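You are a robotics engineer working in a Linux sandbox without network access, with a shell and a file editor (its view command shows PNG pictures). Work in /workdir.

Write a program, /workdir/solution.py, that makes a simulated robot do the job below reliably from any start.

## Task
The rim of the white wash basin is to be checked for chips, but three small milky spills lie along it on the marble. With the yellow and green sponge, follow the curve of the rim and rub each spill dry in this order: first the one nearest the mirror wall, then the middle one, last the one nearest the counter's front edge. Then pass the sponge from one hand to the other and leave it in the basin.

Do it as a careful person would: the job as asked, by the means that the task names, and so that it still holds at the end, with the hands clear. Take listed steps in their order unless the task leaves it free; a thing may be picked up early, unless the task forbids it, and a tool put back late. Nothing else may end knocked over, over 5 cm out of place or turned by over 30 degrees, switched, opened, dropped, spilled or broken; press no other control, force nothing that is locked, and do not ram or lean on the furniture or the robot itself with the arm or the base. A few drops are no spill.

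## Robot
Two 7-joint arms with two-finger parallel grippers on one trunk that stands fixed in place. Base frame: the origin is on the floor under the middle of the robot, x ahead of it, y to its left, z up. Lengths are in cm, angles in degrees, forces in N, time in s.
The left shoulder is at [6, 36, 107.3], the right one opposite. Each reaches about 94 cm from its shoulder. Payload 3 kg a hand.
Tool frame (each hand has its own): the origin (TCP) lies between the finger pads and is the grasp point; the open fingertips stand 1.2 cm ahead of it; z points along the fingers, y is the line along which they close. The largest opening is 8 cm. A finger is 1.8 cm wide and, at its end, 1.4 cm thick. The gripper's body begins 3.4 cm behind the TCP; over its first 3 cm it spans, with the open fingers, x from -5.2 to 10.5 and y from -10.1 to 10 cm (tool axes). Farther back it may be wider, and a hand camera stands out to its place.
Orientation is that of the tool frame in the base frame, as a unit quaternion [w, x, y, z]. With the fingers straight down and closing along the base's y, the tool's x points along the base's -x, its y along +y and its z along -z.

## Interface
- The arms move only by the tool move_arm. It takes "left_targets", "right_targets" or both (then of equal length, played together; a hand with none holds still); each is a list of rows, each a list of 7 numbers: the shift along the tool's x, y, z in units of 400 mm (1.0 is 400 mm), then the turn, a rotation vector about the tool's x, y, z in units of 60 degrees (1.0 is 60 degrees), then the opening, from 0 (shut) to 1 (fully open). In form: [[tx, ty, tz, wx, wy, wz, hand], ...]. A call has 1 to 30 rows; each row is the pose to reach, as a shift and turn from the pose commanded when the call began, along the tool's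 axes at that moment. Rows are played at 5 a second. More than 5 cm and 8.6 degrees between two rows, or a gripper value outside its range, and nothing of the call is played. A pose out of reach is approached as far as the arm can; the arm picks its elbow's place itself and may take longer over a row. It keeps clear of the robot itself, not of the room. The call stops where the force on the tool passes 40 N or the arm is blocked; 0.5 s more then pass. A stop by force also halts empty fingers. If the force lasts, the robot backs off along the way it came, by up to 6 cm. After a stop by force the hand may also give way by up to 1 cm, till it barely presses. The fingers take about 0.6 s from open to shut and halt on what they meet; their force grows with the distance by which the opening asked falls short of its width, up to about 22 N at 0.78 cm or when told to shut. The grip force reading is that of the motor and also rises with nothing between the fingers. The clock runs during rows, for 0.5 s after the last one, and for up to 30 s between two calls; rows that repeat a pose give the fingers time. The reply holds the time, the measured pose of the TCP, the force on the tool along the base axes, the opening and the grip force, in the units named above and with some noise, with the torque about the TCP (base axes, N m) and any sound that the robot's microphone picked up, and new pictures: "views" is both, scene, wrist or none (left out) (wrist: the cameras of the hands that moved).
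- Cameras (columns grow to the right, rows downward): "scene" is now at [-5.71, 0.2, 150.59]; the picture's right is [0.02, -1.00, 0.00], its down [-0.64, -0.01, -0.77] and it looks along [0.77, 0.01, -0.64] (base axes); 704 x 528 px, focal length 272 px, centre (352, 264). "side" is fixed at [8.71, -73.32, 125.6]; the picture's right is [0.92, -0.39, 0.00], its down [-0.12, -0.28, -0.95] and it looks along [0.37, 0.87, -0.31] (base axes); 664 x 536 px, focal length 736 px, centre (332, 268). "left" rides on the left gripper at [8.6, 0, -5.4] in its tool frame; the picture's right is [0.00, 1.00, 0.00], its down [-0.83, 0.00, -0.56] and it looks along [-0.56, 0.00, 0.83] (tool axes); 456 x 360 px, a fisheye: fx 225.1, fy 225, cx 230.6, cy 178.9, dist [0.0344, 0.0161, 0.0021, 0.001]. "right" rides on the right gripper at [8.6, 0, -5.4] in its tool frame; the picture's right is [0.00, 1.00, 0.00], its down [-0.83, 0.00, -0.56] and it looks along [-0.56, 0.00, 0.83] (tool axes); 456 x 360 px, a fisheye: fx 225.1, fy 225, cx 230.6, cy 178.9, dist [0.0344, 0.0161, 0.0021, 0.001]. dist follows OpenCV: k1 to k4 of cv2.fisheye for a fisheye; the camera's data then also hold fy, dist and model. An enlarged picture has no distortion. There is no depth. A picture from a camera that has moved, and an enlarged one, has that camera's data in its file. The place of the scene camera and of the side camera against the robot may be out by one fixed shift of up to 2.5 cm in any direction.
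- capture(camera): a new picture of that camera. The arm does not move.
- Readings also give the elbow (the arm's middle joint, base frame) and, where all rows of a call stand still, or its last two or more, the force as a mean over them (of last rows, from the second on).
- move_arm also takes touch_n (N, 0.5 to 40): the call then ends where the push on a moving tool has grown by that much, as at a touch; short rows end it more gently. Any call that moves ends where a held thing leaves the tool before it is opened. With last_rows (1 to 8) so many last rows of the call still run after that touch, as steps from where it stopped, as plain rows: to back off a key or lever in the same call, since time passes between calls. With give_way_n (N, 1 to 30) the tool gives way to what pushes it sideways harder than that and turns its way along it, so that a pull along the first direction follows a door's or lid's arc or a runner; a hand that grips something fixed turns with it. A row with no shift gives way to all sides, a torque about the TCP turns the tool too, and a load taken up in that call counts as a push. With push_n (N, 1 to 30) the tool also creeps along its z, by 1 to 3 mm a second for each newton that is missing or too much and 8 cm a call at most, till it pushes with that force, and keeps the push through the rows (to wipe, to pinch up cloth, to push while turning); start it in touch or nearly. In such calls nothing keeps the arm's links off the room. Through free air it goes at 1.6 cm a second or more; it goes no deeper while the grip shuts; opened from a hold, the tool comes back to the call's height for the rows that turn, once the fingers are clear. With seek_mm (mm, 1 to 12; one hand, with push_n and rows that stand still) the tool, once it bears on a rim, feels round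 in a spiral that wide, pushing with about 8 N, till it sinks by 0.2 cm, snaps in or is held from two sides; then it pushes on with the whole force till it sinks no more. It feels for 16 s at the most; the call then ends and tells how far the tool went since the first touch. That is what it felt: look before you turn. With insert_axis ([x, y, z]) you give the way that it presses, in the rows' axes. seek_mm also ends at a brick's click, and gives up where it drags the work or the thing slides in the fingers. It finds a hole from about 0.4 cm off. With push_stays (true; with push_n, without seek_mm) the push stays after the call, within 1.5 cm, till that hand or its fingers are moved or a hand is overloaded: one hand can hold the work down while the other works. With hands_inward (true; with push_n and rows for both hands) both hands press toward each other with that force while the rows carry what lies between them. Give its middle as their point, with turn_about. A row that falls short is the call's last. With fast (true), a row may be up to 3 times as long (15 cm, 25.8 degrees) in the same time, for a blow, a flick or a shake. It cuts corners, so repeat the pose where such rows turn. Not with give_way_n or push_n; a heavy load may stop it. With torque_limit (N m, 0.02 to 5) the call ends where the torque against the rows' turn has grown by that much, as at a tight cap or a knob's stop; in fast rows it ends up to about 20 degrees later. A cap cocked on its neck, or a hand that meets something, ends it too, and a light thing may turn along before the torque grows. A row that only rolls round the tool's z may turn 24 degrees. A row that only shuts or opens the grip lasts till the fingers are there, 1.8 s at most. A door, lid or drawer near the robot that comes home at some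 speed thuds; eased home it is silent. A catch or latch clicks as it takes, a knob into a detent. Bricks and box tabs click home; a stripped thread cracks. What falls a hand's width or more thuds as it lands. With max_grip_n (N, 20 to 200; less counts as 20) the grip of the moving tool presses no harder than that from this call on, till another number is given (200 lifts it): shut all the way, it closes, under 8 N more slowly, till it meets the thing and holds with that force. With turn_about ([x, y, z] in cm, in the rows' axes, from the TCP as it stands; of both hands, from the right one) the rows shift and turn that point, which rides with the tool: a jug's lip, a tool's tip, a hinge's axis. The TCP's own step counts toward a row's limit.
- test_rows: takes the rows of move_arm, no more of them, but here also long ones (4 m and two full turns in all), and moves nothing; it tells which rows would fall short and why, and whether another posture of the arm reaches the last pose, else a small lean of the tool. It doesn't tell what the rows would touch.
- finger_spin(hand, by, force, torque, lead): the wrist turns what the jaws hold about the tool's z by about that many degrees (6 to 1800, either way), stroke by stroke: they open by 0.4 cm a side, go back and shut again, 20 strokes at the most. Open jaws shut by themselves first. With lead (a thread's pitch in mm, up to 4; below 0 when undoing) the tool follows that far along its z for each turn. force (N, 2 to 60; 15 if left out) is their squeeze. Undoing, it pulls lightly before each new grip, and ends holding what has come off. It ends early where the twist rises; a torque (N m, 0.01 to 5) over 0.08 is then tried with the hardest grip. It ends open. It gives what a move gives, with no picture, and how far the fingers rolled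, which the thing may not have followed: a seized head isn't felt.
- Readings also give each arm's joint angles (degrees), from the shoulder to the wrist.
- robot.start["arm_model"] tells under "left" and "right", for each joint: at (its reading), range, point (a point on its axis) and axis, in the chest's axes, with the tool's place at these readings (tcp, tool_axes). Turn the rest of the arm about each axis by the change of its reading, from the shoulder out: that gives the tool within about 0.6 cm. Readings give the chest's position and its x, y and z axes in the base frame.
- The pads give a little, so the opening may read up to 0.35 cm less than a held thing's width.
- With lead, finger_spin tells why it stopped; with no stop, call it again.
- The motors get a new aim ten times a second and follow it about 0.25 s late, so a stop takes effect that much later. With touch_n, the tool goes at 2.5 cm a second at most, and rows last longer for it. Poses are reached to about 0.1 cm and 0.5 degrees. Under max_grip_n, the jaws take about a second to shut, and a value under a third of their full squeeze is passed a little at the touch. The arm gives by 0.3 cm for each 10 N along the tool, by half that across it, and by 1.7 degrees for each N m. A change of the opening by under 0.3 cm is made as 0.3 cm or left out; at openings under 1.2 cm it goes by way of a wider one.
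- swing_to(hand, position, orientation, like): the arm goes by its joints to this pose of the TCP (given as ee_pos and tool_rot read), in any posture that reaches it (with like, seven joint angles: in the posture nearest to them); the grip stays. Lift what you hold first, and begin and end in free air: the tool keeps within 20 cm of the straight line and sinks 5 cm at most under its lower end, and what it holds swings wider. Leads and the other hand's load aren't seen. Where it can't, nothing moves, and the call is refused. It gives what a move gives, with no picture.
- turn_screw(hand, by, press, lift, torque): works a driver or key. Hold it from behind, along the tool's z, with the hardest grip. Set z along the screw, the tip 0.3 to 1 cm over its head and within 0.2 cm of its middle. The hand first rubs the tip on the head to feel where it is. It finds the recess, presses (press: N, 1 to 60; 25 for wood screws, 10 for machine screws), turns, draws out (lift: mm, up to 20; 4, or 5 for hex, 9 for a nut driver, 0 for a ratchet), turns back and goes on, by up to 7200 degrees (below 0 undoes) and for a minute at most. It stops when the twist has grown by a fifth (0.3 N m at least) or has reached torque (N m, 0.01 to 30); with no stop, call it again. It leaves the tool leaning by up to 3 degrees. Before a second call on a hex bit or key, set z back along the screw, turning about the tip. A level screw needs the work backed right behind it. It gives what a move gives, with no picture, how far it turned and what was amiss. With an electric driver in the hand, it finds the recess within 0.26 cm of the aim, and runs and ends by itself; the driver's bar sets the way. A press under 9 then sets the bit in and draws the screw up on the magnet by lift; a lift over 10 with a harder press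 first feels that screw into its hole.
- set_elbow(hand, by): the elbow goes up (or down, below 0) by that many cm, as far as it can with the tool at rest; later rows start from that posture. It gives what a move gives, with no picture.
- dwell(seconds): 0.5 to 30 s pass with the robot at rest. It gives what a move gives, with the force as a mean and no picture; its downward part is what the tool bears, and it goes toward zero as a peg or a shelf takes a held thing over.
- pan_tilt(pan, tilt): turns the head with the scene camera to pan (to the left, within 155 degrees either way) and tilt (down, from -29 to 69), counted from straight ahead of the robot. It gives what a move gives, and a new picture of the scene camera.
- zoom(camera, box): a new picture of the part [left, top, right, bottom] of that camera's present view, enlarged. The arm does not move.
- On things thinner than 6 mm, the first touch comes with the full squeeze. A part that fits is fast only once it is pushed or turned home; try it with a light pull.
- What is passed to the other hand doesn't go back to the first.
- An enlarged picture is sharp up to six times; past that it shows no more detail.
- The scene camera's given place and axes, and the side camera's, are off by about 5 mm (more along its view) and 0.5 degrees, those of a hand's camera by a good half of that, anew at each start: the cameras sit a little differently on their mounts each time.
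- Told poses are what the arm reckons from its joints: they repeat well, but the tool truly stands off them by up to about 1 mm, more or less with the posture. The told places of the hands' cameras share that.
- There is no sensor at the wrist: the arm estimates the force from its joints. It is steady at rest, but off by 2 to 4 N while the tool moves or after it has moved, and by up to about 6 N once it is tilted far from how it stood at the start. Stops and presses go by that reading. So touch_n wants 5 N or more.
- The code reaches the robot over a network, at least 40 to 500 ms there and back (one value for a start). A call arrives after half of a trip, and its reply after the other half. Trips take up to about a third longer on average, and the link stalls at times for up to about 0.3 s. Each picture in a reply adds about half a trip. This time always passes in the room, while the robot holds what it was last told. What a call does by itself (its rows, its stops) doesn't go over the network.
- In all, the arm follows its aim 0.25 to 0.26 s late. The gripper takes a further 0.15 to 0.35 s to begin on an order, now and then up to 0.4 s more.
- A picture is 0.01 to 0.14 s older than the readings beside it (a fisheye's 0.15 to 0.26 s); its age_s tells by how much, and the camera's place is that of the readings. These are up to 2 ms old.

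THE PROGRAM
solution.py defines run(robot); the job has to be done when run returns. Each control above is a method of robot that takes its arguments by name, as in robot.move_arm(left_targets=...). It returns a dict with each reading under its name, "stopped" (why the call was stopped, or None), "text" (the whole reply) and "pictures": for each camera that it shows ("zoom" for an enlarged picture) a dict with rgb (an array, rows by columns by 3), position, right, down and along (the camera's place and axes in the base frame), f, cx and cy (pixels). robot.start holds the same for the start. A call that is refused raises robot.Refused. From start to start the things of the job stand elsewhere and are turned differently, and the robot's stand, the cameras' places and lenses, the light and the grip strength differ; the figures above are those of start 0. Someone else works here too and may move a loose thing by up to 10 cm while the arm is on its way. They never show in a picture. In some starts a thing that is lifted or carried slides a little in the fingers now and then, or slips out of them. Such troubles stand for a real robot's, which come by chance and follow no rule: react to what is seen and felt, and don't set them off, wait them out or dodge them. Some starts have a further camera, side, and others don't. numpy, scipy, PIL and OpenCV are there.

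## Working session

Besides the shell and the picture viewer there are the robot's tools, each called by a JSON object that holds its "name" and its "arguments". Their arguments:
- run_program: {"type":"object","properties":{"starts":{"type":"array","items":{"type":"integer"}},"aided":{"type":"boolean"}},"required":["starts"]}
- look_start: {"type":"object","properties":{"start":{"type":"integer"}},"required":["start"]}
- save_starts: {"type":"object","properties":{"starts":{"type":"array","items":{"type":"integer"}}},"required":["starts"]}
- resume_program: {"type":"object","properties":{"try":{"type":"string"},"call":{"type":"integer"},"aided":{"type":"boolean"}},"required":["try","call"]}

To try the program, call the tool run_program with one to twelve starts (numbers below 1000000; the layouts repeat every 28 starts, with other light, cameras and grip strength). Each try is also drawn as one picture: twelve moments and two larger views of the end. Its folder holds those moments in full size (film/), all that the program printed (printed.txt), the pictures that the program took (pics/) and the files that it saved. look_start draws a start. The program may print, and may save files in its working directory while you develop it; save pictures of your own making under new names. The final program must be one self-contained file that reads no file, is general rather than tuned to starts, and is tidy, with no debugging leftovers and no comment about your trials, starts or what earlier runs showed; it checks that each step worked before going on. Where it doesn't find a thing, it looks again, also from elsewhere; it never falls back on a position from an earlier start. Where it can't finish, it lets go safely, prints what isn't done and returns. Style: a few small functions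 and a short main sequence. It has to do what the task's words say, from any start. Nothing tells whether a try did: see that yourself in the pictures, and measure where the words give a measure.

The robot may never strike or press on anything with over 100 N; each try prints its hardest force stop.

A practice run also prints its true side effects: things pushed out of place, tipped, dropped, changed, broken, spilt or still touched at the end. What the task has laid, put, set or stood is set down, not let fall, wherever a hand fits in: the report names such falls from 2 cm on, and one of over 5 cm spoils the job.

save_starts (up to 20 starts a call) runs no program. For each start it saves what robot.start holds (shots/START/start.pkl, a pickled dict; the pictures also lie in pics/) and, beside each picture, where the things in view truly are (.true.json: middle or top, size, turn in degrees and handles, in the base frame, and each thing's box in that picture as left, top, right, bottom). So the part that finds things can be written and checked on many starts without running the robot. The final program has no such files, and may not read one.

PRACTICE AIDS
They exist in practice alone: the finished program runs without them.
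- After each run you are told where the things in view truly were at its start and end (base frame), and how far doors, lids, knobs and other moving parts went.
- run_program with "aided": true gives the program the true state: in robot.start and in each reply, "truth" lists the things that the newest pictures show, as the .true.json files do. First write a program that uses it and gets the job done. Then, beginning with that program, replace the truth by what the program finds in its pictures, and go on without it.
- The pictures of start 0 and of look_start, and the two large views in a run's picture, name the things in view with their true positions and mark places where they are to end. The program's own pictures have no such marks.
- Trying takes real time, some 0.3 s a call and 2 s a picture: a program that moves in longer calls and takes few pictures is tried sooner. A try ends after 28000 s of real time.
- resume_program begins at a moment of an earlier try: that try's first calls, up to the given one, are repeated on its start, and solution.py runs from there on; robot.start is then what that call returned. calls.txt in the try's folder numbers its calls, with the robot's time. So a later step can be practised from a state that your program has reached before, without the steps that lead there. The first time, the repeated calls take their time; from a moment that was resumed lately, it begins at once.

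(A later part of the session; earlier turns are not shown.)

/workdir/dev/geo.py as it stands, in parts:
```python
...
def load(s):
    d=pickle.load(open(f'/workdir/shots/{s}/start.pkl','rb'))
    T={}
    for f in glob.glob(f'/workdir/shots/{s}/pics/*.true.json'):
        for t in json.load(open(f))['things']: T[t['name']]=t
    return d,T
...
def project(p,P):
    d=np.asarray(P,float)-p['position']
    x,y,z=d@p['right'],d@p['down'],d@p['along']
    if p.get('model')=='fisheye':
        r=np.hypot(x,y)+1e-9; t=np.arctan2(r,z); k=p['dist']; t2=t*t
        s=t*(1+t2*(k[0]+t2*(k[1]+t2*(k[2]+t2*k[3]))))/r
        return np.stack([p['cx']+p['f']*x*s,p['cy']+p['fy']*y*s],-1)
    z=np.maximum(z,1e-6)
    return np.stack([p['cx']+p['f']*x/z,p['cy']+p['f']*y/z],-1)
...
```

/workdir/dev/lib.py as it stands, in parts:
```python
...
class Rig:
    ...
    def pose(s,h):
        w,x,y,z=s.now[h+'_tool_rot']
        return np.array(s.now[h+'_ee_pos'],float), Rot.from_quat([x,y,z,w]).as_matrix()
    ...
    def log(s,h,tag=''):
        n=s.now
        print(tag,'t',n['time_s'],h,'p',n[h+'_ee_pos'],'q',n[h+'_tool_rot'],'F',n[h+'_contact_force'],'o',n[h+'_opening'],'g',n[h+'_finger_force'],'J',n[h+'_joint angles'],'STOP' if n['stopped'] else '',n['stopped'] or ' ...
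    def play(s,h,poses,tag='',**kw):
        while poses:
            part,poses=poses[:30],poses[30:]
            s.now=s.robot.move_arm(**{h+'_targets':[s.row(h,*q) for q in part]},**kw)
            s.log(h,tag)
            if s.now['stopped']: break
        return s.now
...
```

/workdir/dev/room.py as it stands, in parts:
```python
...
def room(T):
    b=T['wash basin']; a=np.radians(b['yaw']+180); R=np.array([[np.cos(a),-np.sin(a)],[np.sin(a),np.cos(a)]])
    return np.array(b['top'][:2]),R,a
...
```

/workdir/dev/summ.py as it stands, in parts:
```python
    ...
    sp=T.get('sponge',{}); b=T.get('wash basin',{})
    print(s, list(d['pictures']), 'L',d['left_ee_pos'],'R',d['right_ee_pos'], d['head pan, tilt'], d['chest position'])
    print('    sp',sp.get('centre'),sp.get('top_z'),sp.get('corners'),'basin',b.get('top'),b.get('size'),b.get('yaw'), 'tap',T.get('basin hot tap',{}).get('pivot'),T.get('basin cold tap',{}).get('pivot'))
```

View /workdir/dev/m1.png

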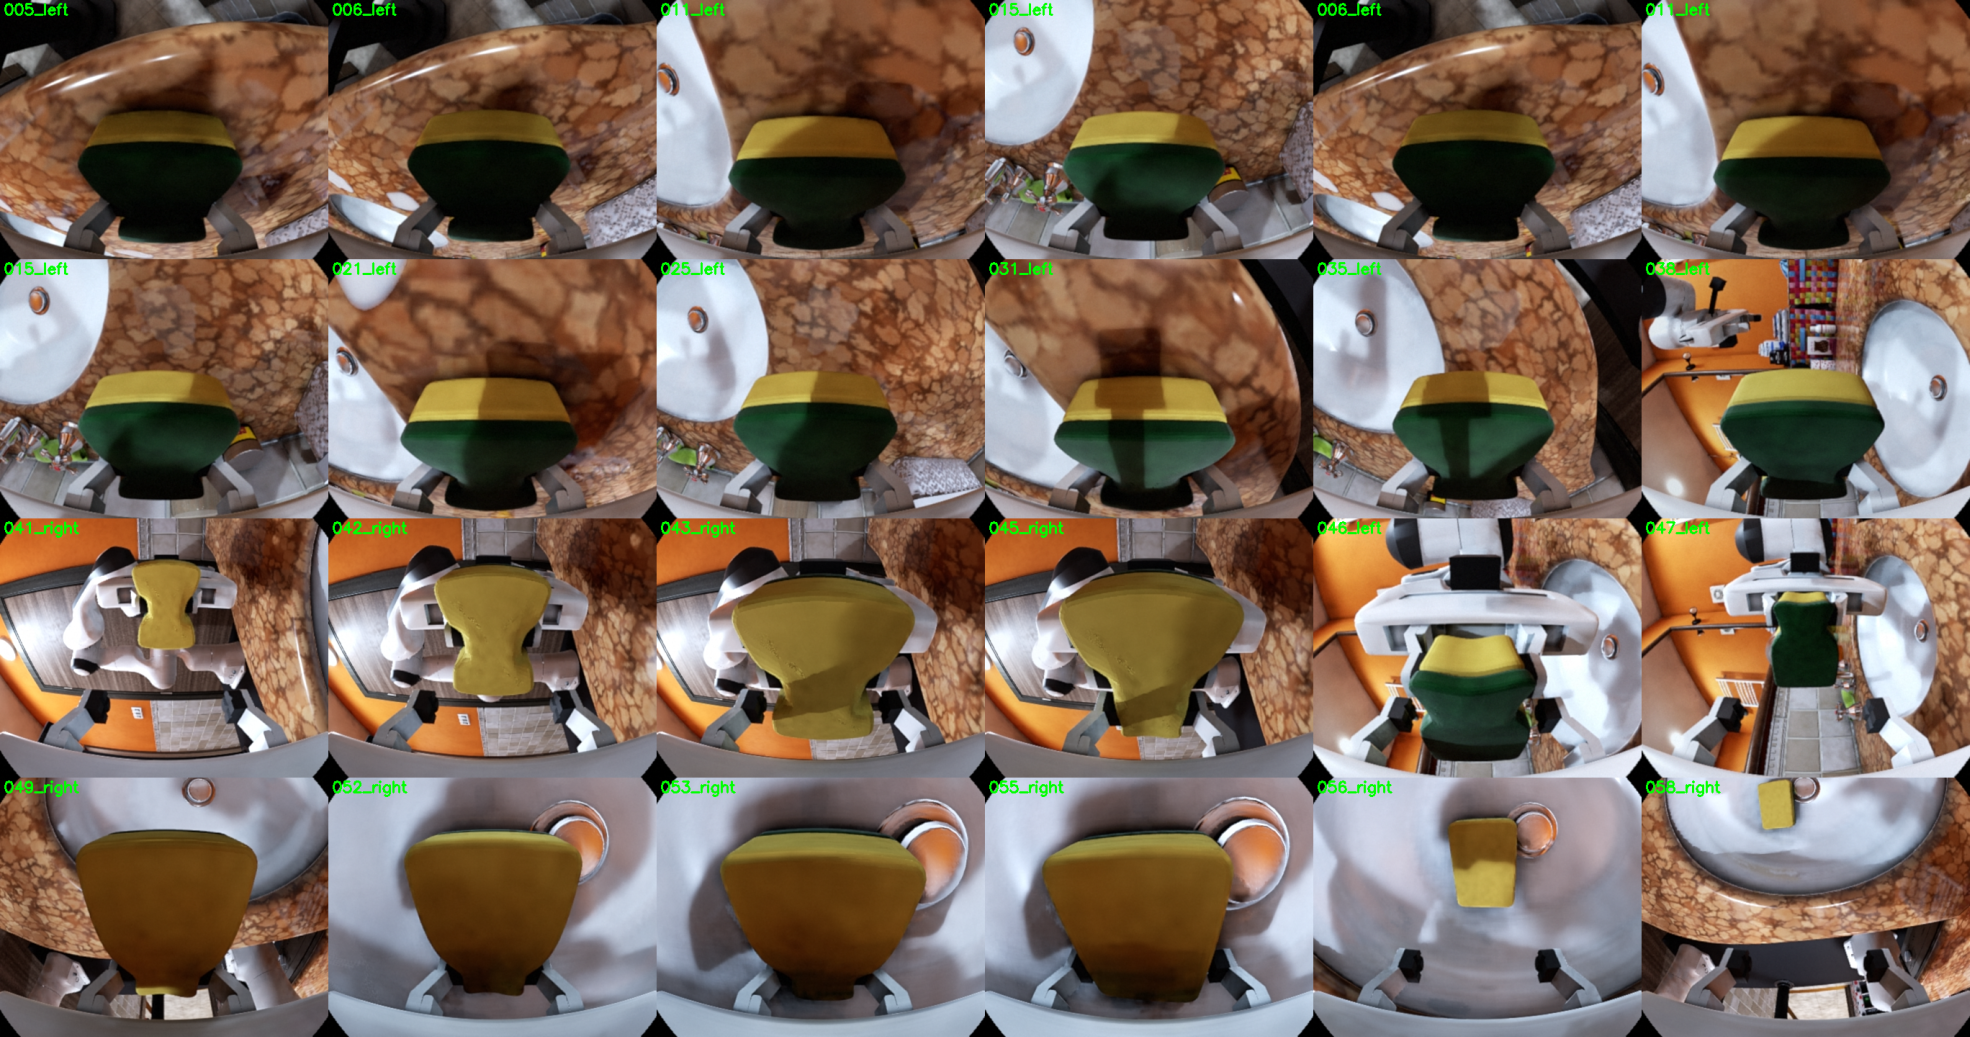

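```bash
cd /workdir; cat > dev/core.py <<'E'
"""Rub three spills off the marble round a basin, pass the sponge over and leave it in the basin.

Lengths are in cm, angles in degrees. Once the basin is found, all places are in its frame: the origin
is its middle at counter height, x points to the mirror wall, y to the left and z up.
"""
from collections import namedtuple

import cv2
import numpy as np
from scipy import ndimage
from scipy.spatial.transform import Rotation

LENGTH, WIDTH, THICKNESS, SCOURER = 9.6, 6.6, 3.2, 0.7
OPEN, HOLD, GRIP_HEIGHT = 8.0, 3.2, 2.4
CELL = 0.2
GRID = np.stack(np.meshgrid(*[np.arange(-80, 80, CELL)] * 2, indexing="ij"), -1).astype(np.float32)
MARBLE = np.array([1.0, 0.62, 0.4])

Sponge = namedtuple("Sponge", "centre yaw height")


class Trouble(Exception):
    pass


class Slipped(Trouble):
    pass


def turn(axis, angle):
    return Rotation.from_euler(axis, angle, degrees=True).as_matrix()


def down(yaw):
    return turn("z", yaw) @ np.diag([-1.0, 1.0, -1.0])


def heading(vector):
    return np.degrees(np.arctan2(vector[1], vector[0]))


def white_balance(rgb):
    ratios = (rgb / (rgb[..., :1] + 1.0)).reshape(-1, 3)
    marble = (np.abs(ratios - MARBLE) < 0.22).all(1)
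    return MARBLE / np.median(ratios[marble], 0) if marble.any() else np.ones(3)


class Rig:
    def __init__(self, robot):
        self.robot, self.state = robot, robot.start
        self.origin, self.axes = np.zeros(3), np.eye(3)
        self.opening = {"left": OPEN, "right": OPEN}
        self.gains = {name: white_balance(p["rgb"]) for name, p in robot.start["pictures"].items()}

    def shift_frame(self, place, yaw=0):
        self.origin, self.axes = self.origin + self.axes @ place, self.axes @ turn("z", yaw)

    def from_base(self, place, axes):
        return (np.array(place) - self.origin) @ self.axes, self.axes.T @ axes

    def pose(self, hand):
        axes = Rotation.from_quat(np.roll(self.state[hand + "_tool_rot"], -1)).as_matrix()
        return self.from_base(self.state[hand + "_ee_pos"], axes)

    def holds(self, hand):
        return self.opening[hand] == HOLD and self.state[hand + "_finger_force"] > 2

    def play(self, hand, poses, **options):
        place, axes = self.pose(hand)
        rows = [[*((p - place) @ axes / 40), *Rotation.from_matrix(axes.T @ a).as_rotvec(degrees=True) / 60,
                 self.opening[hand] / OPEN] for p, a in poses]
        self.state = self.robot.move_arm(**{hand + "_targets": np.array(rows).tolist()}, **options)

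    def move(self, hand, *goals, step=3.0, **options):
        poses, held = [self.pose(hand)], self.holds(hand)
        for place, axes in goals:
            place0, axes0 = poses[-1]
            shift, spin = place - place0, Rotation.from_matrix(axes0.T @ axes).as_rotvec()
            count = int(max(np.linalg.norm(shift) / step, np.degrees(np.linalg.norm(spin)) / 6)) + 1
            poses += [(place0 + shift * s, axes0 @ Rotation.from_rotvec(spin * s).as_matrix())
                      for s in np.arange(1, count + 1) / count]
        for first in range(1, len(poses), 30):
            self.play(hand, poses[first:first + 30], **options)
            if held and not self.holds(hand):
                raise Slipped("the sponge slipped out")
            if self.state["stopped"]:
                if "touch_n" in options:
                    return True
                raise Trouble(f"the {hand} arm was stopped: {self.state['stopped']}")
        return False

    def rise(self, hand, height):
        place, axes = self.pose(hand)
        self.move(hand, ([*place[:2], max(height, place[2])], axes))

    def feel_down(self, hand, lowest):
        place, axes = self.pose(hand)
        if not self.move(hand, ([*place[:2], lowest], axes), step=0.5, touch_n=5):
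            raise Trouble("nothing was felt under the hand")
        return self.pose(hand)[0][2]

    def grip(self, hand, opening):
        self.opening[hand] = opening
        self.play(hand, [self.pose(hand)] * 4)

    def look(self, camera):
        picture = self.robot.capture(camera=camera)["pictures"][camera]
        return View(self, picture, camera)


class View:
    def __init__(self, rig, picture, camera):
        self.rig, self.picture = rig, picture
        r, g, b = np.moveaxis(cv2.GaussianBlur(picture["rgb"] * rig.gains[camera], (0, 0), 0.7) + 1, -1, 0)
        clear = np.ones(r.shape, bool)
        if camera != "scene":
            clear[int(0.65 * len(r)):] = False
        self.marble = clear & (np.abs(g / r - MARBLE[1]) < 0.2) & (np.abs(b / r - MARBLE[2]) < 0.25) & (r > 25)
        self.white = clear & (b > 0.76 * r) & (g < 1.25 * r) & (b > 45)
        self.green = (g > 1.3 * r) & (g > 1.15 * b) & (g > 8)
        self.yellow = (b < 0.45 * g) & (g > 0.62 * r) & (g < 1.1 * r) & (g > 25)
        self.grain = np.log(r) - cv2.GaussianBlur(np.log(r), (0, 0), 4)

    def pixels(self, points):
        p = self.picture
        place, axes = self.rig.from_base(p["position"], np.column_stack([p["right"], p["down"], p["along"]]))
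        x, y, z = np.moveaxis((points - place) @ axes, -1, 0)
        scale = 1 / np.maximum(z, 1e-3)
        if p.get("model") == "fisheye":
            radius = np.hypot(x, y) + 1e-9
            angle = np.arctan2(radius, z)
            scale = angle * np.polyval([*p["dist"][::-1], 1], angle ** 2) / radius
        return np.float32([p["cx"] + p["f"] * x * scale, p["cy"] + p.get("fy", p["f"]) * y * scale])

    def plan(self, layer, height, grid=GRID):
        points = np.dstack([grid, np.full(grid.shape[:2], height)])
        return cv2.remap(np.float32(getattr(self, layer)), *self.pixels(points), cv2.INTER_LINEAR)

    def mask(self, layer, height):
        return self.plan(layer, height) > 0.5


def blobs(mask, smallest):
    labels, _ = ndimage.label(mask)
    areas = np.bincount(labels.ravel())[1:] * CELL ** 2
    return [labels == k + 1 for k in np.argsort(-areas) if areas[k] >= smallest]


def counter_height(pairs):
    grid = GRID[::3, ::3]

    def match(height):
        score = 0
        for pair in pairs:
            both = np.minimum(*[view.plan("marble", height, grid) for view in pair]) > 0.9
            if both.sum() > 500:
                score += np.corrcoef([view.plan("grain", height, grid)[both] for view in pair])[0, 1]
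        return score / len(pairs)

    rough = max(np.arange(-50, -12, 0.75), key=match)
    height = max(rough + np.arange(-0.6, 0.7, 0.15), key=match)
    return height if match(height) > 0.3 else None


def rim_distance(points, semi_axes):
    size = np.linalg.norm(points / semi_axes, axis=-1) + 1e-6
    return (1 - 1 / size) * np.linalg.norm(points, axis=-1)


def find_basin(view):
    white, marble = ndimage.binary_fill_holes(view.mask("white", -1.7)), view.mask("marble", -1.7)
    core = ndimage.distance_transform_edt(white) > 7 / CELL
    for blob in blobs(core, 50):
        body = ndimage.distance_transform_edt(~blob) < 7.2 / CELL
        edge = GRID[body & ~ndimage.binary_erosion(body) & ndimage.binary_dilation(marble, iterations=6)]
        if len(edge) * CELL < 60:
            continue
        good = edge
        for _ in range(6):
            centre, size, yaw = cv2.fitEllipse(good)
            semi_axes = np.array(size) / 2
            miss = np.abs(rim_distance((edge - centre) @ turn("z", yaw)[:2, :2], semi_axes))
            good = edge[miss <= max(0.4, np.percentile(miss, 75))]
        if (miss < 0.6).sum() * CELL > 0.6 * np.pi * semi_axes.sum() and 10 < semi_axes[0] < 0.9 * semi_axes[1] < 30:
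            outward = np.array(centre) - view.rig.from_base(np.zeros(3), np.eye(3))[0][:2]
            yaw = (yaw - heading(outward) + 90) % 180 - 90 + heading(outward)
            return np.array([*centre, 0]), yaw, semi_axes
    return None


def find_spills(views, rim):
    gap = rim_distance(GRID, rim)
    milky = np.all([view.mask("white", 0) for view in views], 0) & (gap > 1) & (gap < 14) & (GRID[..., 0] < rim[0])
    spills = [GRID[blob] for blob in blobs(ndimage.binary_opening(milky, iterations=2), 4)[:3]]
    return sorted(spills, key=lambda spill: -spill[:, 0].mean())


def find_sponge(view):
    footprint = view.mask("green", THICKNESS) & view.mask("green", THICKNESS - SCOURER)
    for blob in blobs(ndimage.binary_closing(footprint, iterations=2), 40):
        centre, size, yaw = cv2.minAreaRect(GRID[blob])
        if size[0] < size[1]:
            size, yaw = size[::-1], yaw + 90
        print("sponge?", np.round(centre, 2), np.round(size, 2), round(yaw), blob.sum() * CELL ** 2)
        if np.abs(np.array(size) - [LENGTH, WIDTH]).max() < 1.2:
            return Sponge(np.array(centre), (yaw + 105) % 180 - 105, THICKNESS)
    return None


def survey(rig):
    pairs = []
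    for hand in ("right", "left"):
        before = rig.look(hand)
        place, axes = rig.pose(hand)
        rig.move(hand, (place + [-10, 0, 5], axes))
        pairs.append((before, rig.look(hand)))
    rig.move("right", ([40, -38, rig.pose("right")[0][2]], down(0)))
    rig.shift_frame([50, 0, min(rig.pose(hand)[0][2] for hand in rig.opening)])
    height = counter_height(pairs)
    if height is None:
        raise Trouble("the counter was not found")
    rig.shift_frame([0, 0, height])
    basin = find_basin(rig.look("scene"))
    if basin is None:
        raise Trouble("the basin was not found")
    rig.shift_frame(*basin[:2])
    print("scene frame", rig.origin, heading(rig.axes[:, 0]), basin[2])
    views = []
    for place in ([-7, 18, 33], [-7, 36, 30]):
        rig.move("left", (place, down(0)))
        views.append(rig.look("left"))
    basin = find_basin(views[0])
    if basin is None:
        raise Trouble("the basin was not found")
    rig.shift_frame(*basin[:2])
    print("hand frame", rig.origin, heading(rig.axes[:, 0]), basin[2])
    spills = find_spills(views, basin[2])
    print("spills", [(s.mean(0).round(1), len(s) * CELL ** 2) for s in spills])
    if len(spills) < 3:
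        raise Trouble("three spills were not found")
    return basin[2], spills


def wall_reach(sponge):
    corners = np.array([[x, y, 0] for x in (-5.2, 10.5) for y in (-10.1, 10.1)])
    return sponge.centre[0] + (corners @ down(sponge.yaw)[0]).max()


def draw_forward(rig, sponge):
    axes = turn("y", -15) @ down(0)
    spot = sponge.centre - [1, 0]
    rig.grip("left", 2.5)
    rig.move("left", ([spot[0] - 6, spot[1], 26], axes), ([spot[0] - 6, spot[1], 9], axes), ([*spot, 6], axes))
    height = rig.feel_down("left", 2.5)
    rig.move("left", ([-2, spot[1], height], axes), step=1, push_n=5)
    rig.rise("left", 10)
    rig.grip("left", OPEN)


def fetch(rig):
    for _ in range(6):
        rig.grip("left", OPEN)
        rig.rise("left", 28)
        rig.move("left", ([-7, 36, 30], down(0)))
        sponge = find_sponge(rig.look("left"))
        if sponge is None:
            continue
        if wall_reach(sponge) > 13:
            draw_forward(rig, sponge)
            continue
        rig.move("left", ([*sponge.centre, 26], down(sponge.yaw)), ([*sponge.centre, 11], down(sponge.yaw)))
        near = find_sponge(rig.look("left"))
        if near is None or np.linalg.norm(near.centre - sponge.centre) > 1.5:
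            continue
        axes = down((near.yaw - sponge.yaw + 90) % 180 - 90 + sponge.yaw)
        rig.move("left", ([*near.centre, 6], axes))
        if rig.move("left", ([*near.centre, GRIP_HEIGHT], axes), step=0.5, touch_n=8):
            continue
        rig.grip("left", HOLD)
        if rig.holds("left"):
            rig.rise("left", 5)
            rig.move("left", ([-3, 36, 5], axes))
            return
    raise Trouble("the sponge could not be picked up")


def rim_path(spill, rim):
    centre = spill.mean(0)
    grown = rim + rim_distance(centre, rim)
    grown = grown * np.linalg.norm(centre / grown)
    angle = np.arctan2(centre[1] / grown[1], centre[0] / grown[0])
    return grown, angle


def rim_pose(grown, angle, height, outward=0):
    place = (grown + outward) * [np.cos(angle), np.sin(angle)]
    yaw = heading(grown * [np.sin(angle), -np.cos(angle)])
    return np.array([*place, height]), down(np.clip(yaw, -20, 40))


def rub(rig, spill, rim):
    grown, angle = rim_path(spill, rim)
    height = rig.pose("left")[0][2]
    sweep = 2.5 / grown.mean()
    axes = rim_pose(grown, angle, height)[1]
    strokes = [(rim_pose(grown, angle + sweep * s, height, outward)[0], axes)
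               for outward in (0, 1.2, -1.2, 0) for s in (-1, 1)]
    rig.move("left", *strokes, rim_pose(grown, angle, height), step=1.3, push_n=6)


def residue(rig, spill, rim):
    grown, angle = rim_path(spill, rim)
    place, axes = rim_pose(grown, angle, 11)
    rig.rise("left", 6)
    left = (np.linalg.norm(GRID - spill.mean(0), axis=-1) < 5) & (rim_distance(GRID, rim) > 1)
    for aside in (0, 4):
        rig.move("left", (place + axes @ [-3.5, aside, 0], axes))
        left &= rig.look("left").mask("white", 0)
        print("residue", left.sum() * CELL ** 2)
        if left.sum() * CELL ** 2 < 0.1:
            return None
    return GRID[left]


def wipe(rig, spill, previous, rim):
    for _ in range(3):
        grown, angle = rim_path(spill, rim)
        grown0, angle0 = rim_path(previous, rim)
        rig.move("left", rim_pose(grown0, angle0, 6), rim_pose(grown0, angle0, 4))
        height = rig.feel_down("left", 1.4)
        if previous is not spill:
            rig.move("left", *[rim_pose(grown0 + (grown - grown0) * s, angle0 + (angle - angle0) * s, height)
                               for s in np.linspace(0.2, 1, 5)], step=1.5, push_n=4)
        rub(rig, spill, rim)
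        if residue(rig, spill, rim) is None:
            return
        previous = spill
    raise Trouble("a spill stays wet")


def pass_over(rig):
    meet = np.array([-12, 25, 16.0])
    back = rig.axes.T
    giver, taker = back @ turn("x", -90) @ down(90), back @ turn("x", 90) @ down(90)
    rig.move("left", (meet + [0, 0, -2], down(20)), (meet, giver))
    rig.look("left")
    grasp = meet + taker @ [-2.8, 0, -1.2]
    rig.move("right", (grasp + taker @ [0, 0, -20] + [-8, 0, 8], back @ down(80)))
    rig.move("right", (grasp + taker @ [0, 0, -14] + [-6, 0, 3], taker), (grasp + taker @ [0, 0, -7], taker))
    rig.look("right")
    rig.look("scene")
    rig.move("right", (grasp, taker), step=1)
    rig.grip("right", HOLD)
    if not rig.holds("right"):
        raise Trouble("the right hand missed the sponge")
    rig.grip("left", OPEN)
    rig.move("left", (meet + giver @ [0, 0, -6], giver), step=1.5)
    rig.look("left")
    rig.move("left", (meet + giver @ [10, 0, -14], giver), ([-12, 52, 30], back @ down(10)))


def put_down(rig):
    rig.move("right", ([-12, 24, 12], down(90)), ([-12, 22, 6], down(177)))
    rig.look("right")
    way = [([-8, 7, 4], down(177)), ([-5.3, 6, -2.5], down(177))]
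    rig.move("right", *way, ([-5.3, 6, -8], down(177)))
    floor = rig.feel_down("right", -20)
    print("floor", floor)
    rig.grip("right", 7.4)
    rig.rise("right", floor + 4)
    rig.move("right", *way[::-1])
    rig.look("right")
    rig.move("right", ([-13, 10, 12], down(177)), ([-18, 10, 25], down(177)))
    rig.look("right")
    rig.look("scene")


def run(robot):
    rig = Rig(robot)
    try:
        rim, spills = survey(rig)
        fetch(rig)
        for previous, spill in zip([spills[0], *spills], spills):
            wipe(rig, spill, previous, rim)
        pass_over(rig)
        put_down(rig)
    except (Trouble, robot.Refused) as trouble:
        print("Not done:", trouble)
        rig.look("scene")
        rig.look("left")
        rig.look("right")
E
cat > dev/hooks.py <<'E'


# ---- dev logging
import json as _json, sys as _sys, time as _time
np.set_printoptions(precision=2, suppress=True, linewidth=220)
class _Spy:
    def __init__(s, robot):
        s._r = robot; s.start = robot.start; s.Refused = robot.Refused; s.n = 0; s.f = open('spy.txt', 'w')
    def __getattr__(s, name):
        fn = getattr(s._r, name)
        def call(**kw):
            s.n += 1
            fr = _sys._getframe(1); names = []; rig = None
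            while fr and fr.f_code.co_name != 'run':
                names.append(fr.f_code.co_name); rig = rig or fr.f_locals.get('self'); fr = fr.f_back
            tag = '/'.join(n for n in names[::-1] if n not in ('play', '<lambda>'))
            try: r = fn(**kw)
            except Exception as e:
                s.f.write(f'{s.n} {tag} REFUSED {e}\n'); s.f.flush(); raise
            opts = {k: v for k, v in kw.items() if not k.endswith('_targets')}
            line = f'{s.n} t={r.get("time_s")} {tag} {opts or ""}'
            for h in ('left', 'right'):
                if h + '_targets' in kw and name == 'move_arm':
                    ax = Rotation.from_quat(np.roll(r[h + '_tool_rot'], -1)).as_matrix()
                    p, a = rig.from_base(r[h + '_ee_pos'], ax)
                    line += f' {h[0].upper()} n={len(kw[h + "_targets"])} p={p} yaw={heading(-a[:, 0]):.0f} F={r[h + "_contact_force"]} o={r[h + "_opening"]} g={r[h + "_finger_force"]} J={np.round(r[h + "_joint angles"]).astype(int)} el={rig.from_base(r[h + "_elbow"], ax)[0].round()}'
            if r.get('stopped'): line += f' STOP {r["stopped"]}'
            ex = ' | '.join(l.strip() for l in r.get('text', '').split('\n') if l.strip() and not l.strip().startswith(('time_s', 'left_', 'right_', 'chest', 'head pan', 'left joints', 'right joints')))
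            if ex and name != 'capture': line += ' >> ' + ex[:300]
            for t in r.get('truth', []):
                if t['name'] == 'sponge':
                    c = np.array(t['corners']); e = max([c[1] - c[0], c[2] - c[1]], key=np.linalg.norm) @ rig.axes
                    line += f' TRUE {rig.from_base(t["centre"], np.eye(3))[0]} yaw {(heading(e) + 90) % 180 - 90:.0f} top {t["top_z"] - rig.origin[2]:.1f}'
            s.f.write(line + '\n'); s.f.flush()
            return r
        return call
_run = run
_print = print
def run(robot):
    global print
    spy = _Spy(robot)
    def print(*a):
        _print(*a, file=spy.f); spy.f.flush()
        if str(a[0]).startswith(('Not', 'The', 'Done')): _print(*a)
    _run(spy)
E
cat > dev/t.py <<'E'
import sys,time; sys.path.insert(0,'/workdir/dev')
import geo; from room import room
import core; from core import *
np.set_printoptions(precision=2,suppress=True,linewidth=200)
core.print=lambda *a:None
class Fake: pass
for s in range(40):
    d,T=geo.load(s); o,R,a=room(T); r=Fake(); r.start=d
    rig=Rig(r); V={c:View(rig,d['pictures'][c],c) for c in ('left','right','scene')}
    rig.shift_frame([50,0,116]); t=time.time()
    h=counter_height([(V['left'],V['right'])]) if s<6 else None; t1=time.time()-t
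    rig.shift_frame([0,0,89.5-116]); out=f'{s} h {h and round(h+116,2)} {t1:.1f}s'
    for c in ('scene','right','left'):
        b=find_basin(V[c])
        out+=f' | {c} '+('-' if b is None else f'{b[0][:2]+[50,0]-o} {(b[1]-np.degrees(a)+180)%360-180:.1f} {b[2]}')
    sp=find_sponge(V['left'])
    c=np.array(T['sponge']['corners'])[:,:2]; e=max([c[1]-c[0],c[2]-c[1]],key=np.linalg.norm)
    out+=' | sp '+('-' if sp is None else f"{sp.centre+[50,0]-T['sponge']['centre'][:2]} {(sp.yaw-heading(e)+90)%180-90:.1f}")
    print(out)
E
python3 dev/t.py
```

```text
0 h 89.7 0.5s | scene [ 1.21 -0.52] -1.7 [17.43 22.44] | right [-0.06 -0.09] -0.7 [17.69 22.1 ] | left - | sp [-0.11 -0.41] -0.3
1 h 89.85 0.5s | scene [ 1.62 -2.19] -1.3 [17.44 22.45] | right [0.06 0.13] 0.0 [17.88 22.41] | left - | sp [0.44 0.05] 0.0
2 h 89.1 0.5s | scene [ 0.19 -0.1 ] -2.9 [17.25 22.01] | right [-0.38 -0.62] 0.5 [17.49 21.9 ] | left - | sp [-0.3  0. ] -1.3
3 h None 0.5s | scene [-0.22 -1.65] -2.7 [17.21 22.16] | right [-0.1  -0.35] -0.7 [17.76 22.26] | left - | sp [-0.23  0.34] 0.3
4 h 88.2 0.5s | scene [0.14 0.92] -2.1 [17.21 22.27] | right [-0.75 -0.59] 0.2 [17.17 21.65] | left - | sp [0.04 0.32] -1.5
5 h 89.7 0.5s | scene [2.34 1.02] -2.9 [17.68 22.59] | right [-0.14 -0.45] -0.1 [17.57 22.51] | left - | sp [ 0.11 -0.72] -0.5
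6 h None 0.0s | scene [-0.22  0.21] -0.5 [17.55 22.6 ] | right - | left - | sp [-0.58 -0.7 ] -0.1
7 h None 0.0s | scene [0.46 1.3 ] -3.0 [17.21 22.43] | right [-0.68  0.  ] -0.9 [17.23 22.37] | left - | sp [-0.03  0.01] 0.8
8 h None 0.0s | scene [-0.29 -0.27] -2.8 [17.21 22.18] | right [-0.28 -0.11] -0.3 [17.84 22.33] | left - | sp [ 0.27 -0.05] 0.6
9 h None 0.0s | scene [0.29 2.72] -2.0 [17.37 22.34] | right [-0.45 -0.1 ] -0.0 [17.51 21.95] | left - | sp [-0.   0.1] -0.5
10 h None 0.0s | scene [-3.75  1.36] -2.6 [16.99 21.97] | right [-0.35 -0.09] -0.1 [17.8  22.42] | left - | sp [-0.21  0.03] -0.7
11 h None 0.0s | scene [ 0.12 -2.13] -2.6 [17.5  22.47] | right - | left - | sp [-0.34 -0.29] 0.4
12 h None 0.0s | scene [1.38 0.29] -0.8 [17.47 22.63] | right [-0.12 -0.12] -0.7 [18.09 22.7 ] | left - | sp [-0.06  0.34] 0.2
13 h None 0.0s | scene [-1.91 -1.8 ] -2.6 [17.45 22.33] | right [-0.53 -0.59] -0.2 [17.75 22.28] | left [0.22 0.69] -3.0 [17.69 21.52] | sp [ 0.22 -0.  ] 0.6
14 h None 0.0s | scene [1.79 1.59] -3.4 [17.61 22.31] | right [-0.44 -0.09] -0.8 [17.47 21.98] | left - | sp [-0.27 -0.5 ] -0.9
15 h None 0.0s | scene [-1.05  1.3 ] -2.3 [17.22 22.18] | right [-0.11 -0.46] 0.0 [17.54 22.03] | left - | sp [0.24 0.  ] -0.4
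16 h None 0.0s | scene [-0.36  2.4 ] -3.7 [16.82 21.84] | right [-0.53 -0.06] 0.3 [17.35 21.81] | left - | sp [-0.32 -0.  ] -0.4
17 h None 0.0s | scene [-1.04  0.3 ] -0.9 [17.6  22.52] | right - | left - | sp -
18 h None 0.0s | scene [-1.76 -2.25] -1.0 [17.42 22.37] | right [-0.45 -0.16] -0.6 [17.69 22.21] | left - | sp [0.1 0. ] 0.6
19 h None 0.0s | scene [ 1.25 -0.72] -3.6 [17.53 22.22] | right [-0.45  0.27] -0.5 [17.69 22.28] | left - | sp [-0.32 -0.32] -0.4
20 h None 0.0s | scene [ 1.31 -0.15] -2.1 [17.15 22.45] | right [-0.06 -0.16] -0.4 [17.82 22.32] | left - | sp [0.06 0.14] -0.1
21 h None 0.0s | scene [-1.33 -0.44] -3.8 [17.54 22.15] | right [-0.47 -0.4 ] 0.4 [17.52 22.06] | left [ 0.26 -0.08] -3.2 [17.8  21.84] | sp [ 0.16 -0.34] 0.3
22 h None 0.0s | scene [-0.68  0.15] -4.3 [17.28 22.16] | right [-0.3 -0.5] 0.6 [17.93 22.44] | left - | sp -
23 h None 0.0s | scene [0.59 1.15] -2.5 [17.34 22.24] | right [-0.04 -0.41] 0.1 [18.   22.47] | left [0.1  0.33] -3.0 [17.91 22.03] | sp [-0.01  0.26] -0.2
24 h None 0.0s | scene [-0.69  2.  ] -1.3 [17.23 22.25] | right [-0.43  0.57] -1.1 [17.61 22.09] | left - | sp [0.14 0.08] -1.8
25 h None 0.0s | scene [0.08 2.39] -2.1 [17.39 22.26] | right [-0.1   0.27] -0.9 [17.55 21.97] | left - | sp [ 0.02 -0.06] -0.4
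26 h None 0.0s | scene [-0.34 -0.77] -2.3 [17.53 22.51] | right - | left - | sp [0.06 0.28] -0.7
27 h None 0.0s | scene [-0.43 -0.08] -2.7 [17.34 22.19] | right [-0.67  0.26] -0.5 [17.71 22.07] | left - | sp [-0.11 -0.06] 0.6
28 h None 0.0s | scene [-2.83  1.1 ] -1.9 [17.23 22.22] | right [-0.34 -0.31] -0.3 [18.09 22.53] | left - | sp [-0.18 -0.09] -0.8
29 h None 0.0s | scene [0.73 2.91] -2.9 [17.2  22.08] | right [-0.4  -0.28] 0.0 [18.02 22.65] | left - | sp [-0.1   0.07] -0.0
30 h None 0.0s | scene [2.87 0.33] -1.0 [17.33 22.36] | right [-0.29 -0.2 ] -0.5 [17.56 22.03] | left - | sp [-0.4 -0.6] -1.3
31 h None 0.0s | scene [0.37 0.88] -2.4 [17.46 22.44] | right [-0.31 -0.3 ] 0.7 [17.57 22.17] | left - | sp [0.28 0.19] 1.1
32 h None 0.0s | scene [-2.06  1.77] -3.1 [17.16 22.23] | right - | left - | sp [-0.18  0.14] -0.6
33 h None 0.0s | scene [ 1.37 -0.26] -3.5 [17.4  22.39] | right [-0.26  0.04] -0.8 [17.64 22.4 ] | left - | sp [ 0.07 -0.25] -0.0
34 h None 0.0s | scene [ 1.88 -0.17] -2.6 [17.29 22.63] | right [ 0.02 -0.63] 0.2 [17.8  22.24] | left - | sp [-0.84 -0.39] 0.4
35 h None 0.0s | scene [-2.02  1.53] -2.3 [17.4  22.34] | right [-0.46 -0.24] 0.3 [18.01 22.58] | left - | sp [-0.42  0.33] -2.5
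36 h None 0.0s | scene [0.2  0.85] -1.0 [17.5 22.4] | right - | left - | sp [ 0.15 -0.24] 0.2
37 h None 0.0s | scene [-2.46  0.84] -4.0 [16.77 21.83] | right [-0.58 -0.36] -0.3 [17.41 21.93] | left - | sp [-0.45  0.05] -0.5
38 h None 0.0s | scene [-0.62  1.48] -3.2 [17.21 22.01] | right [-0.46 -0.02] -0.9 [17.78 22.24] | left - | sp [ 0.06 -0.21] -0.3
39 h None 0.0s | scene [-0.51  0.49] -1.5 [17.31 22.39] | right [-0.53 -0.19] -0.9 [17.44 21.86] | left - | sp [-0.04 -0.04] 0.9
```

```bash
cd /workdir; cat dev/core.py dev/hooks.py > solution.py
```

```text
(no output)
```

{"name": "run_program", "arguments": {"starts": [0,5], "aided": true}}

```text
start 0: the program ran to its end; ended at 118 s after 70 calls; force stops 0; side effects: none; picture: runs/009_start0/film.png
truly, at the start (base frame, cm): sponge middle [45.7, 25.6, 91.1]; wash basin top [51.5, -21.5, 73.8], turned -180.0 degrees; hair gel tube middle [71.2, 31.4, 101.5], turned -135.0 degrees; basin hot tap middle [75.5, -13.8, 95.9], turned to 0.0 degrees (shut 0.0, open 180.0); herb tonic bottle middle [75.7, 28.5, 97.9], turned -110.0 degrees; deodorant stick middle [71.4, 39.3, 98.5], turned -110.0 degrees; body foam can middle [76.3, 35.0, 100.3], turned -110.0 degrees; basin plug rod middle [75.4, -24.3, 95.8], slid to -0.0 (shut 0.0, open 2.0); mouthwash bottle middle [76.6, 42.5, 100.1], turned -100.0 degrees; lamp lead middle [79.2, 40.0, 138.1]; lace pattern basket middle [75.0, 39.2, 95.9], turned 173.0 degrees; basin cold tap middle [74.7, -34.2, 95.9], turned to 0.0 degrees (shut 0.0, open 180.0); dental floss card middle [71.9, 45.8, 96.8], turned -95.0 degrees; green basin cloth middle [80.8, -21.7, 90.5], its own corners [[81.1, -14.8, 89.6], [80.9, -28.1, 89.6], [78.0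, -28.9, 91.2], [77.4, -15.5, 91.0]], 34% lying open; hair wax tin middle [80.4, 14.5, 92.3], turned -120.0 degrees; ribbed rinse cup middle [79.4, 6.2, 95.8], turned -180.0 degrees
truly, at the end (base frame, cm): sponge middle [48.7, -16.1, 75.9]; wash basin top [51.5, -21.5, 73.8], turned -180.0 degrees; door lever middle [22.6, 59.5, 110.0], turned to -0.0 degrees (shut 0.0, open 35.0); hair gel tube middle [71.2, 31.4, 101.5], turned -135.0 degrees; deodorant stick middle [71.4, 39.3, 98.5], turned -110.0 degrees; body foam can middle [76.3, 35.0, 100.3], turned -110.0 degrees; herb tonic bottle middle [75.7, 28.5, 97.9], turned -110.0 degrees; dental floss card middle [71.9, 45.8, 96.8], turned -95.0 degrees; mouthwash bottle middle [76.6, 42.5, 100.1], turned -100.0 degrees; lace pattern basket middle [75.0, 39.2, 95.9], turned 173.0 degrees; lamp lead middle [79.2, 40.0, 138.1]; basin plug middle [51.5, -21.5, 74.8], slid to 0.8 (shut 0.0, open 0.8)
truly, parts that move: basin hot tap turns from 0 (shut) to 180 (open) degrees: 0 at the start, 0 to 0 on the way, 0 at the end; basin plug rod slides from 0 (shut) to 20 (open) mm: -0 at the start, -0 to -0 on the way, -0 at the end; basin cold tap turns from 0 (shut) to 180 (open) degrees: 0 at the start, 0 to 0 on the way, 0 at the end; door lever turns from 0 (shut) to 35 (open) degrees: -0 at the start, -0 to -0 on the way, -0 at the end; soap pump slides from 0 (shut) to 13 (open) mm: -0 at the start, -0 to -0 on the way, -0 at the end; basin plug slides from 0 (shut) to 8 (open) mm: 8 at the start, 8 to 8 on the way, 8 at the end

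start 5: the program ran to its end; ended at 48 s after 29 calls; force stops 1, the hardest at 40 N; side effects: sponge is still touched; picture: runs/009_start5/film.png
truly, at the start (base frame, cm): sponge middle [27.5, 53.5, 91.1]; wash basin top [62.2, 24.8, 73.8], turned -135.0 degrees; hair gel tube middle [38.7, 76.1, 101.5], turned -90.0 degrees; ribbed rinse cup middle [62.4, 64.1, 95.8], turned -135.0 degrees; herb tonic bottle middle [43.9, 77.3, 97.9], turned -65.0 degrees; hair wax tin middle [57.2, 70.7, 92.3], turned -75.0 degrees; basin hot tap middle [73.7, 47.2, 95.9], turned to 0.0 degrees (shut 0.0, open 180.0); body foam can middle [39.8, 82.3, 100.3], turned -65.0 degrees; deodorant stick middle [33.3, 81.8, 98.5], turned -65.0 degrees
truly, at the end (base frame, cm): sponge middle [48.3, 48.1, 91.1]; wash basin top [62.2, 24.8, 73.8], turned -135.0 degrees; ribbed rinse cup middle [62.4, 64.1, 95.8], turned -135.0 degrees; hair wax tin middle [57.2, 70.7, 92.3], turned -75.0 degrees; basin hot tap middle [73.7, 47.2, 95.9], turned to 0.0 degrees (shut 0.0, open 180.0); herb tonic bottle middle [43.9, 77.3, 97.9], turned -65.0 degrees; hair gel tube middle [38.7, 76.1, 101.5], turned -90.0 degrees; basin plug middle [62.2, 24.8, 74.8], slid to 0.8 (shut 0.0, open 0.8); basin plug rod middle [81.1, 39.7, 95.8], slid to -0.0 (shut 0.0, open 2.0); green basin cloth middle [83.0, 45.3, 90.5], its own corners [[78.4, 50.5, 89.6], [87.7, 40.9, 89.6], [86.2, 38.3, 91.2], [76.3, 47.3, 91.0]], 34% lying open; body foam can middle [39.8, 82.3, 100.3], turned -65.0 degrees; deodorant stick middle [33.3, 81.8, 98.5], turned -65.0 degrees; lace pattern basket middle [35.9, 84.3, 95.9], turned -142.0 degrees; cotton wool ball middle [67.1, -42.5,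 90.2]; mouthwash bottle middle [34.7, 87.8, 100.1], turned -55.0 degrees; basin cold tap middle [87.6, 32.2, 95.9], turned to 0.0 degrees (shut 0.0, open 180.0)
truly, parts that move: basin hot tap turns from 0 (shut) to 180 (open) degrees: 0 at the start, 0 to 0 on the way, 0 at the end; basin plug rod slides from 0 (shut) to 20 (open) mm: -0 at the start, -0 to -0 on the way, -0 at the end; basin plug slides from 0 (shut) to 8 (open) mm: 8 at the start, 8 to 8 on the way, 8 at the end; basin cold tap turns from 0 (shut) to 180 (open) degrees: 0 at the start, 0 to 0 on the way, 0 at the end
Not done: the left arm was stopped: stopped in row 25 (left hand): the force on the tool passed its limit at 40 N (the readings are from after the stop); the commanded pose is now the measured one
```

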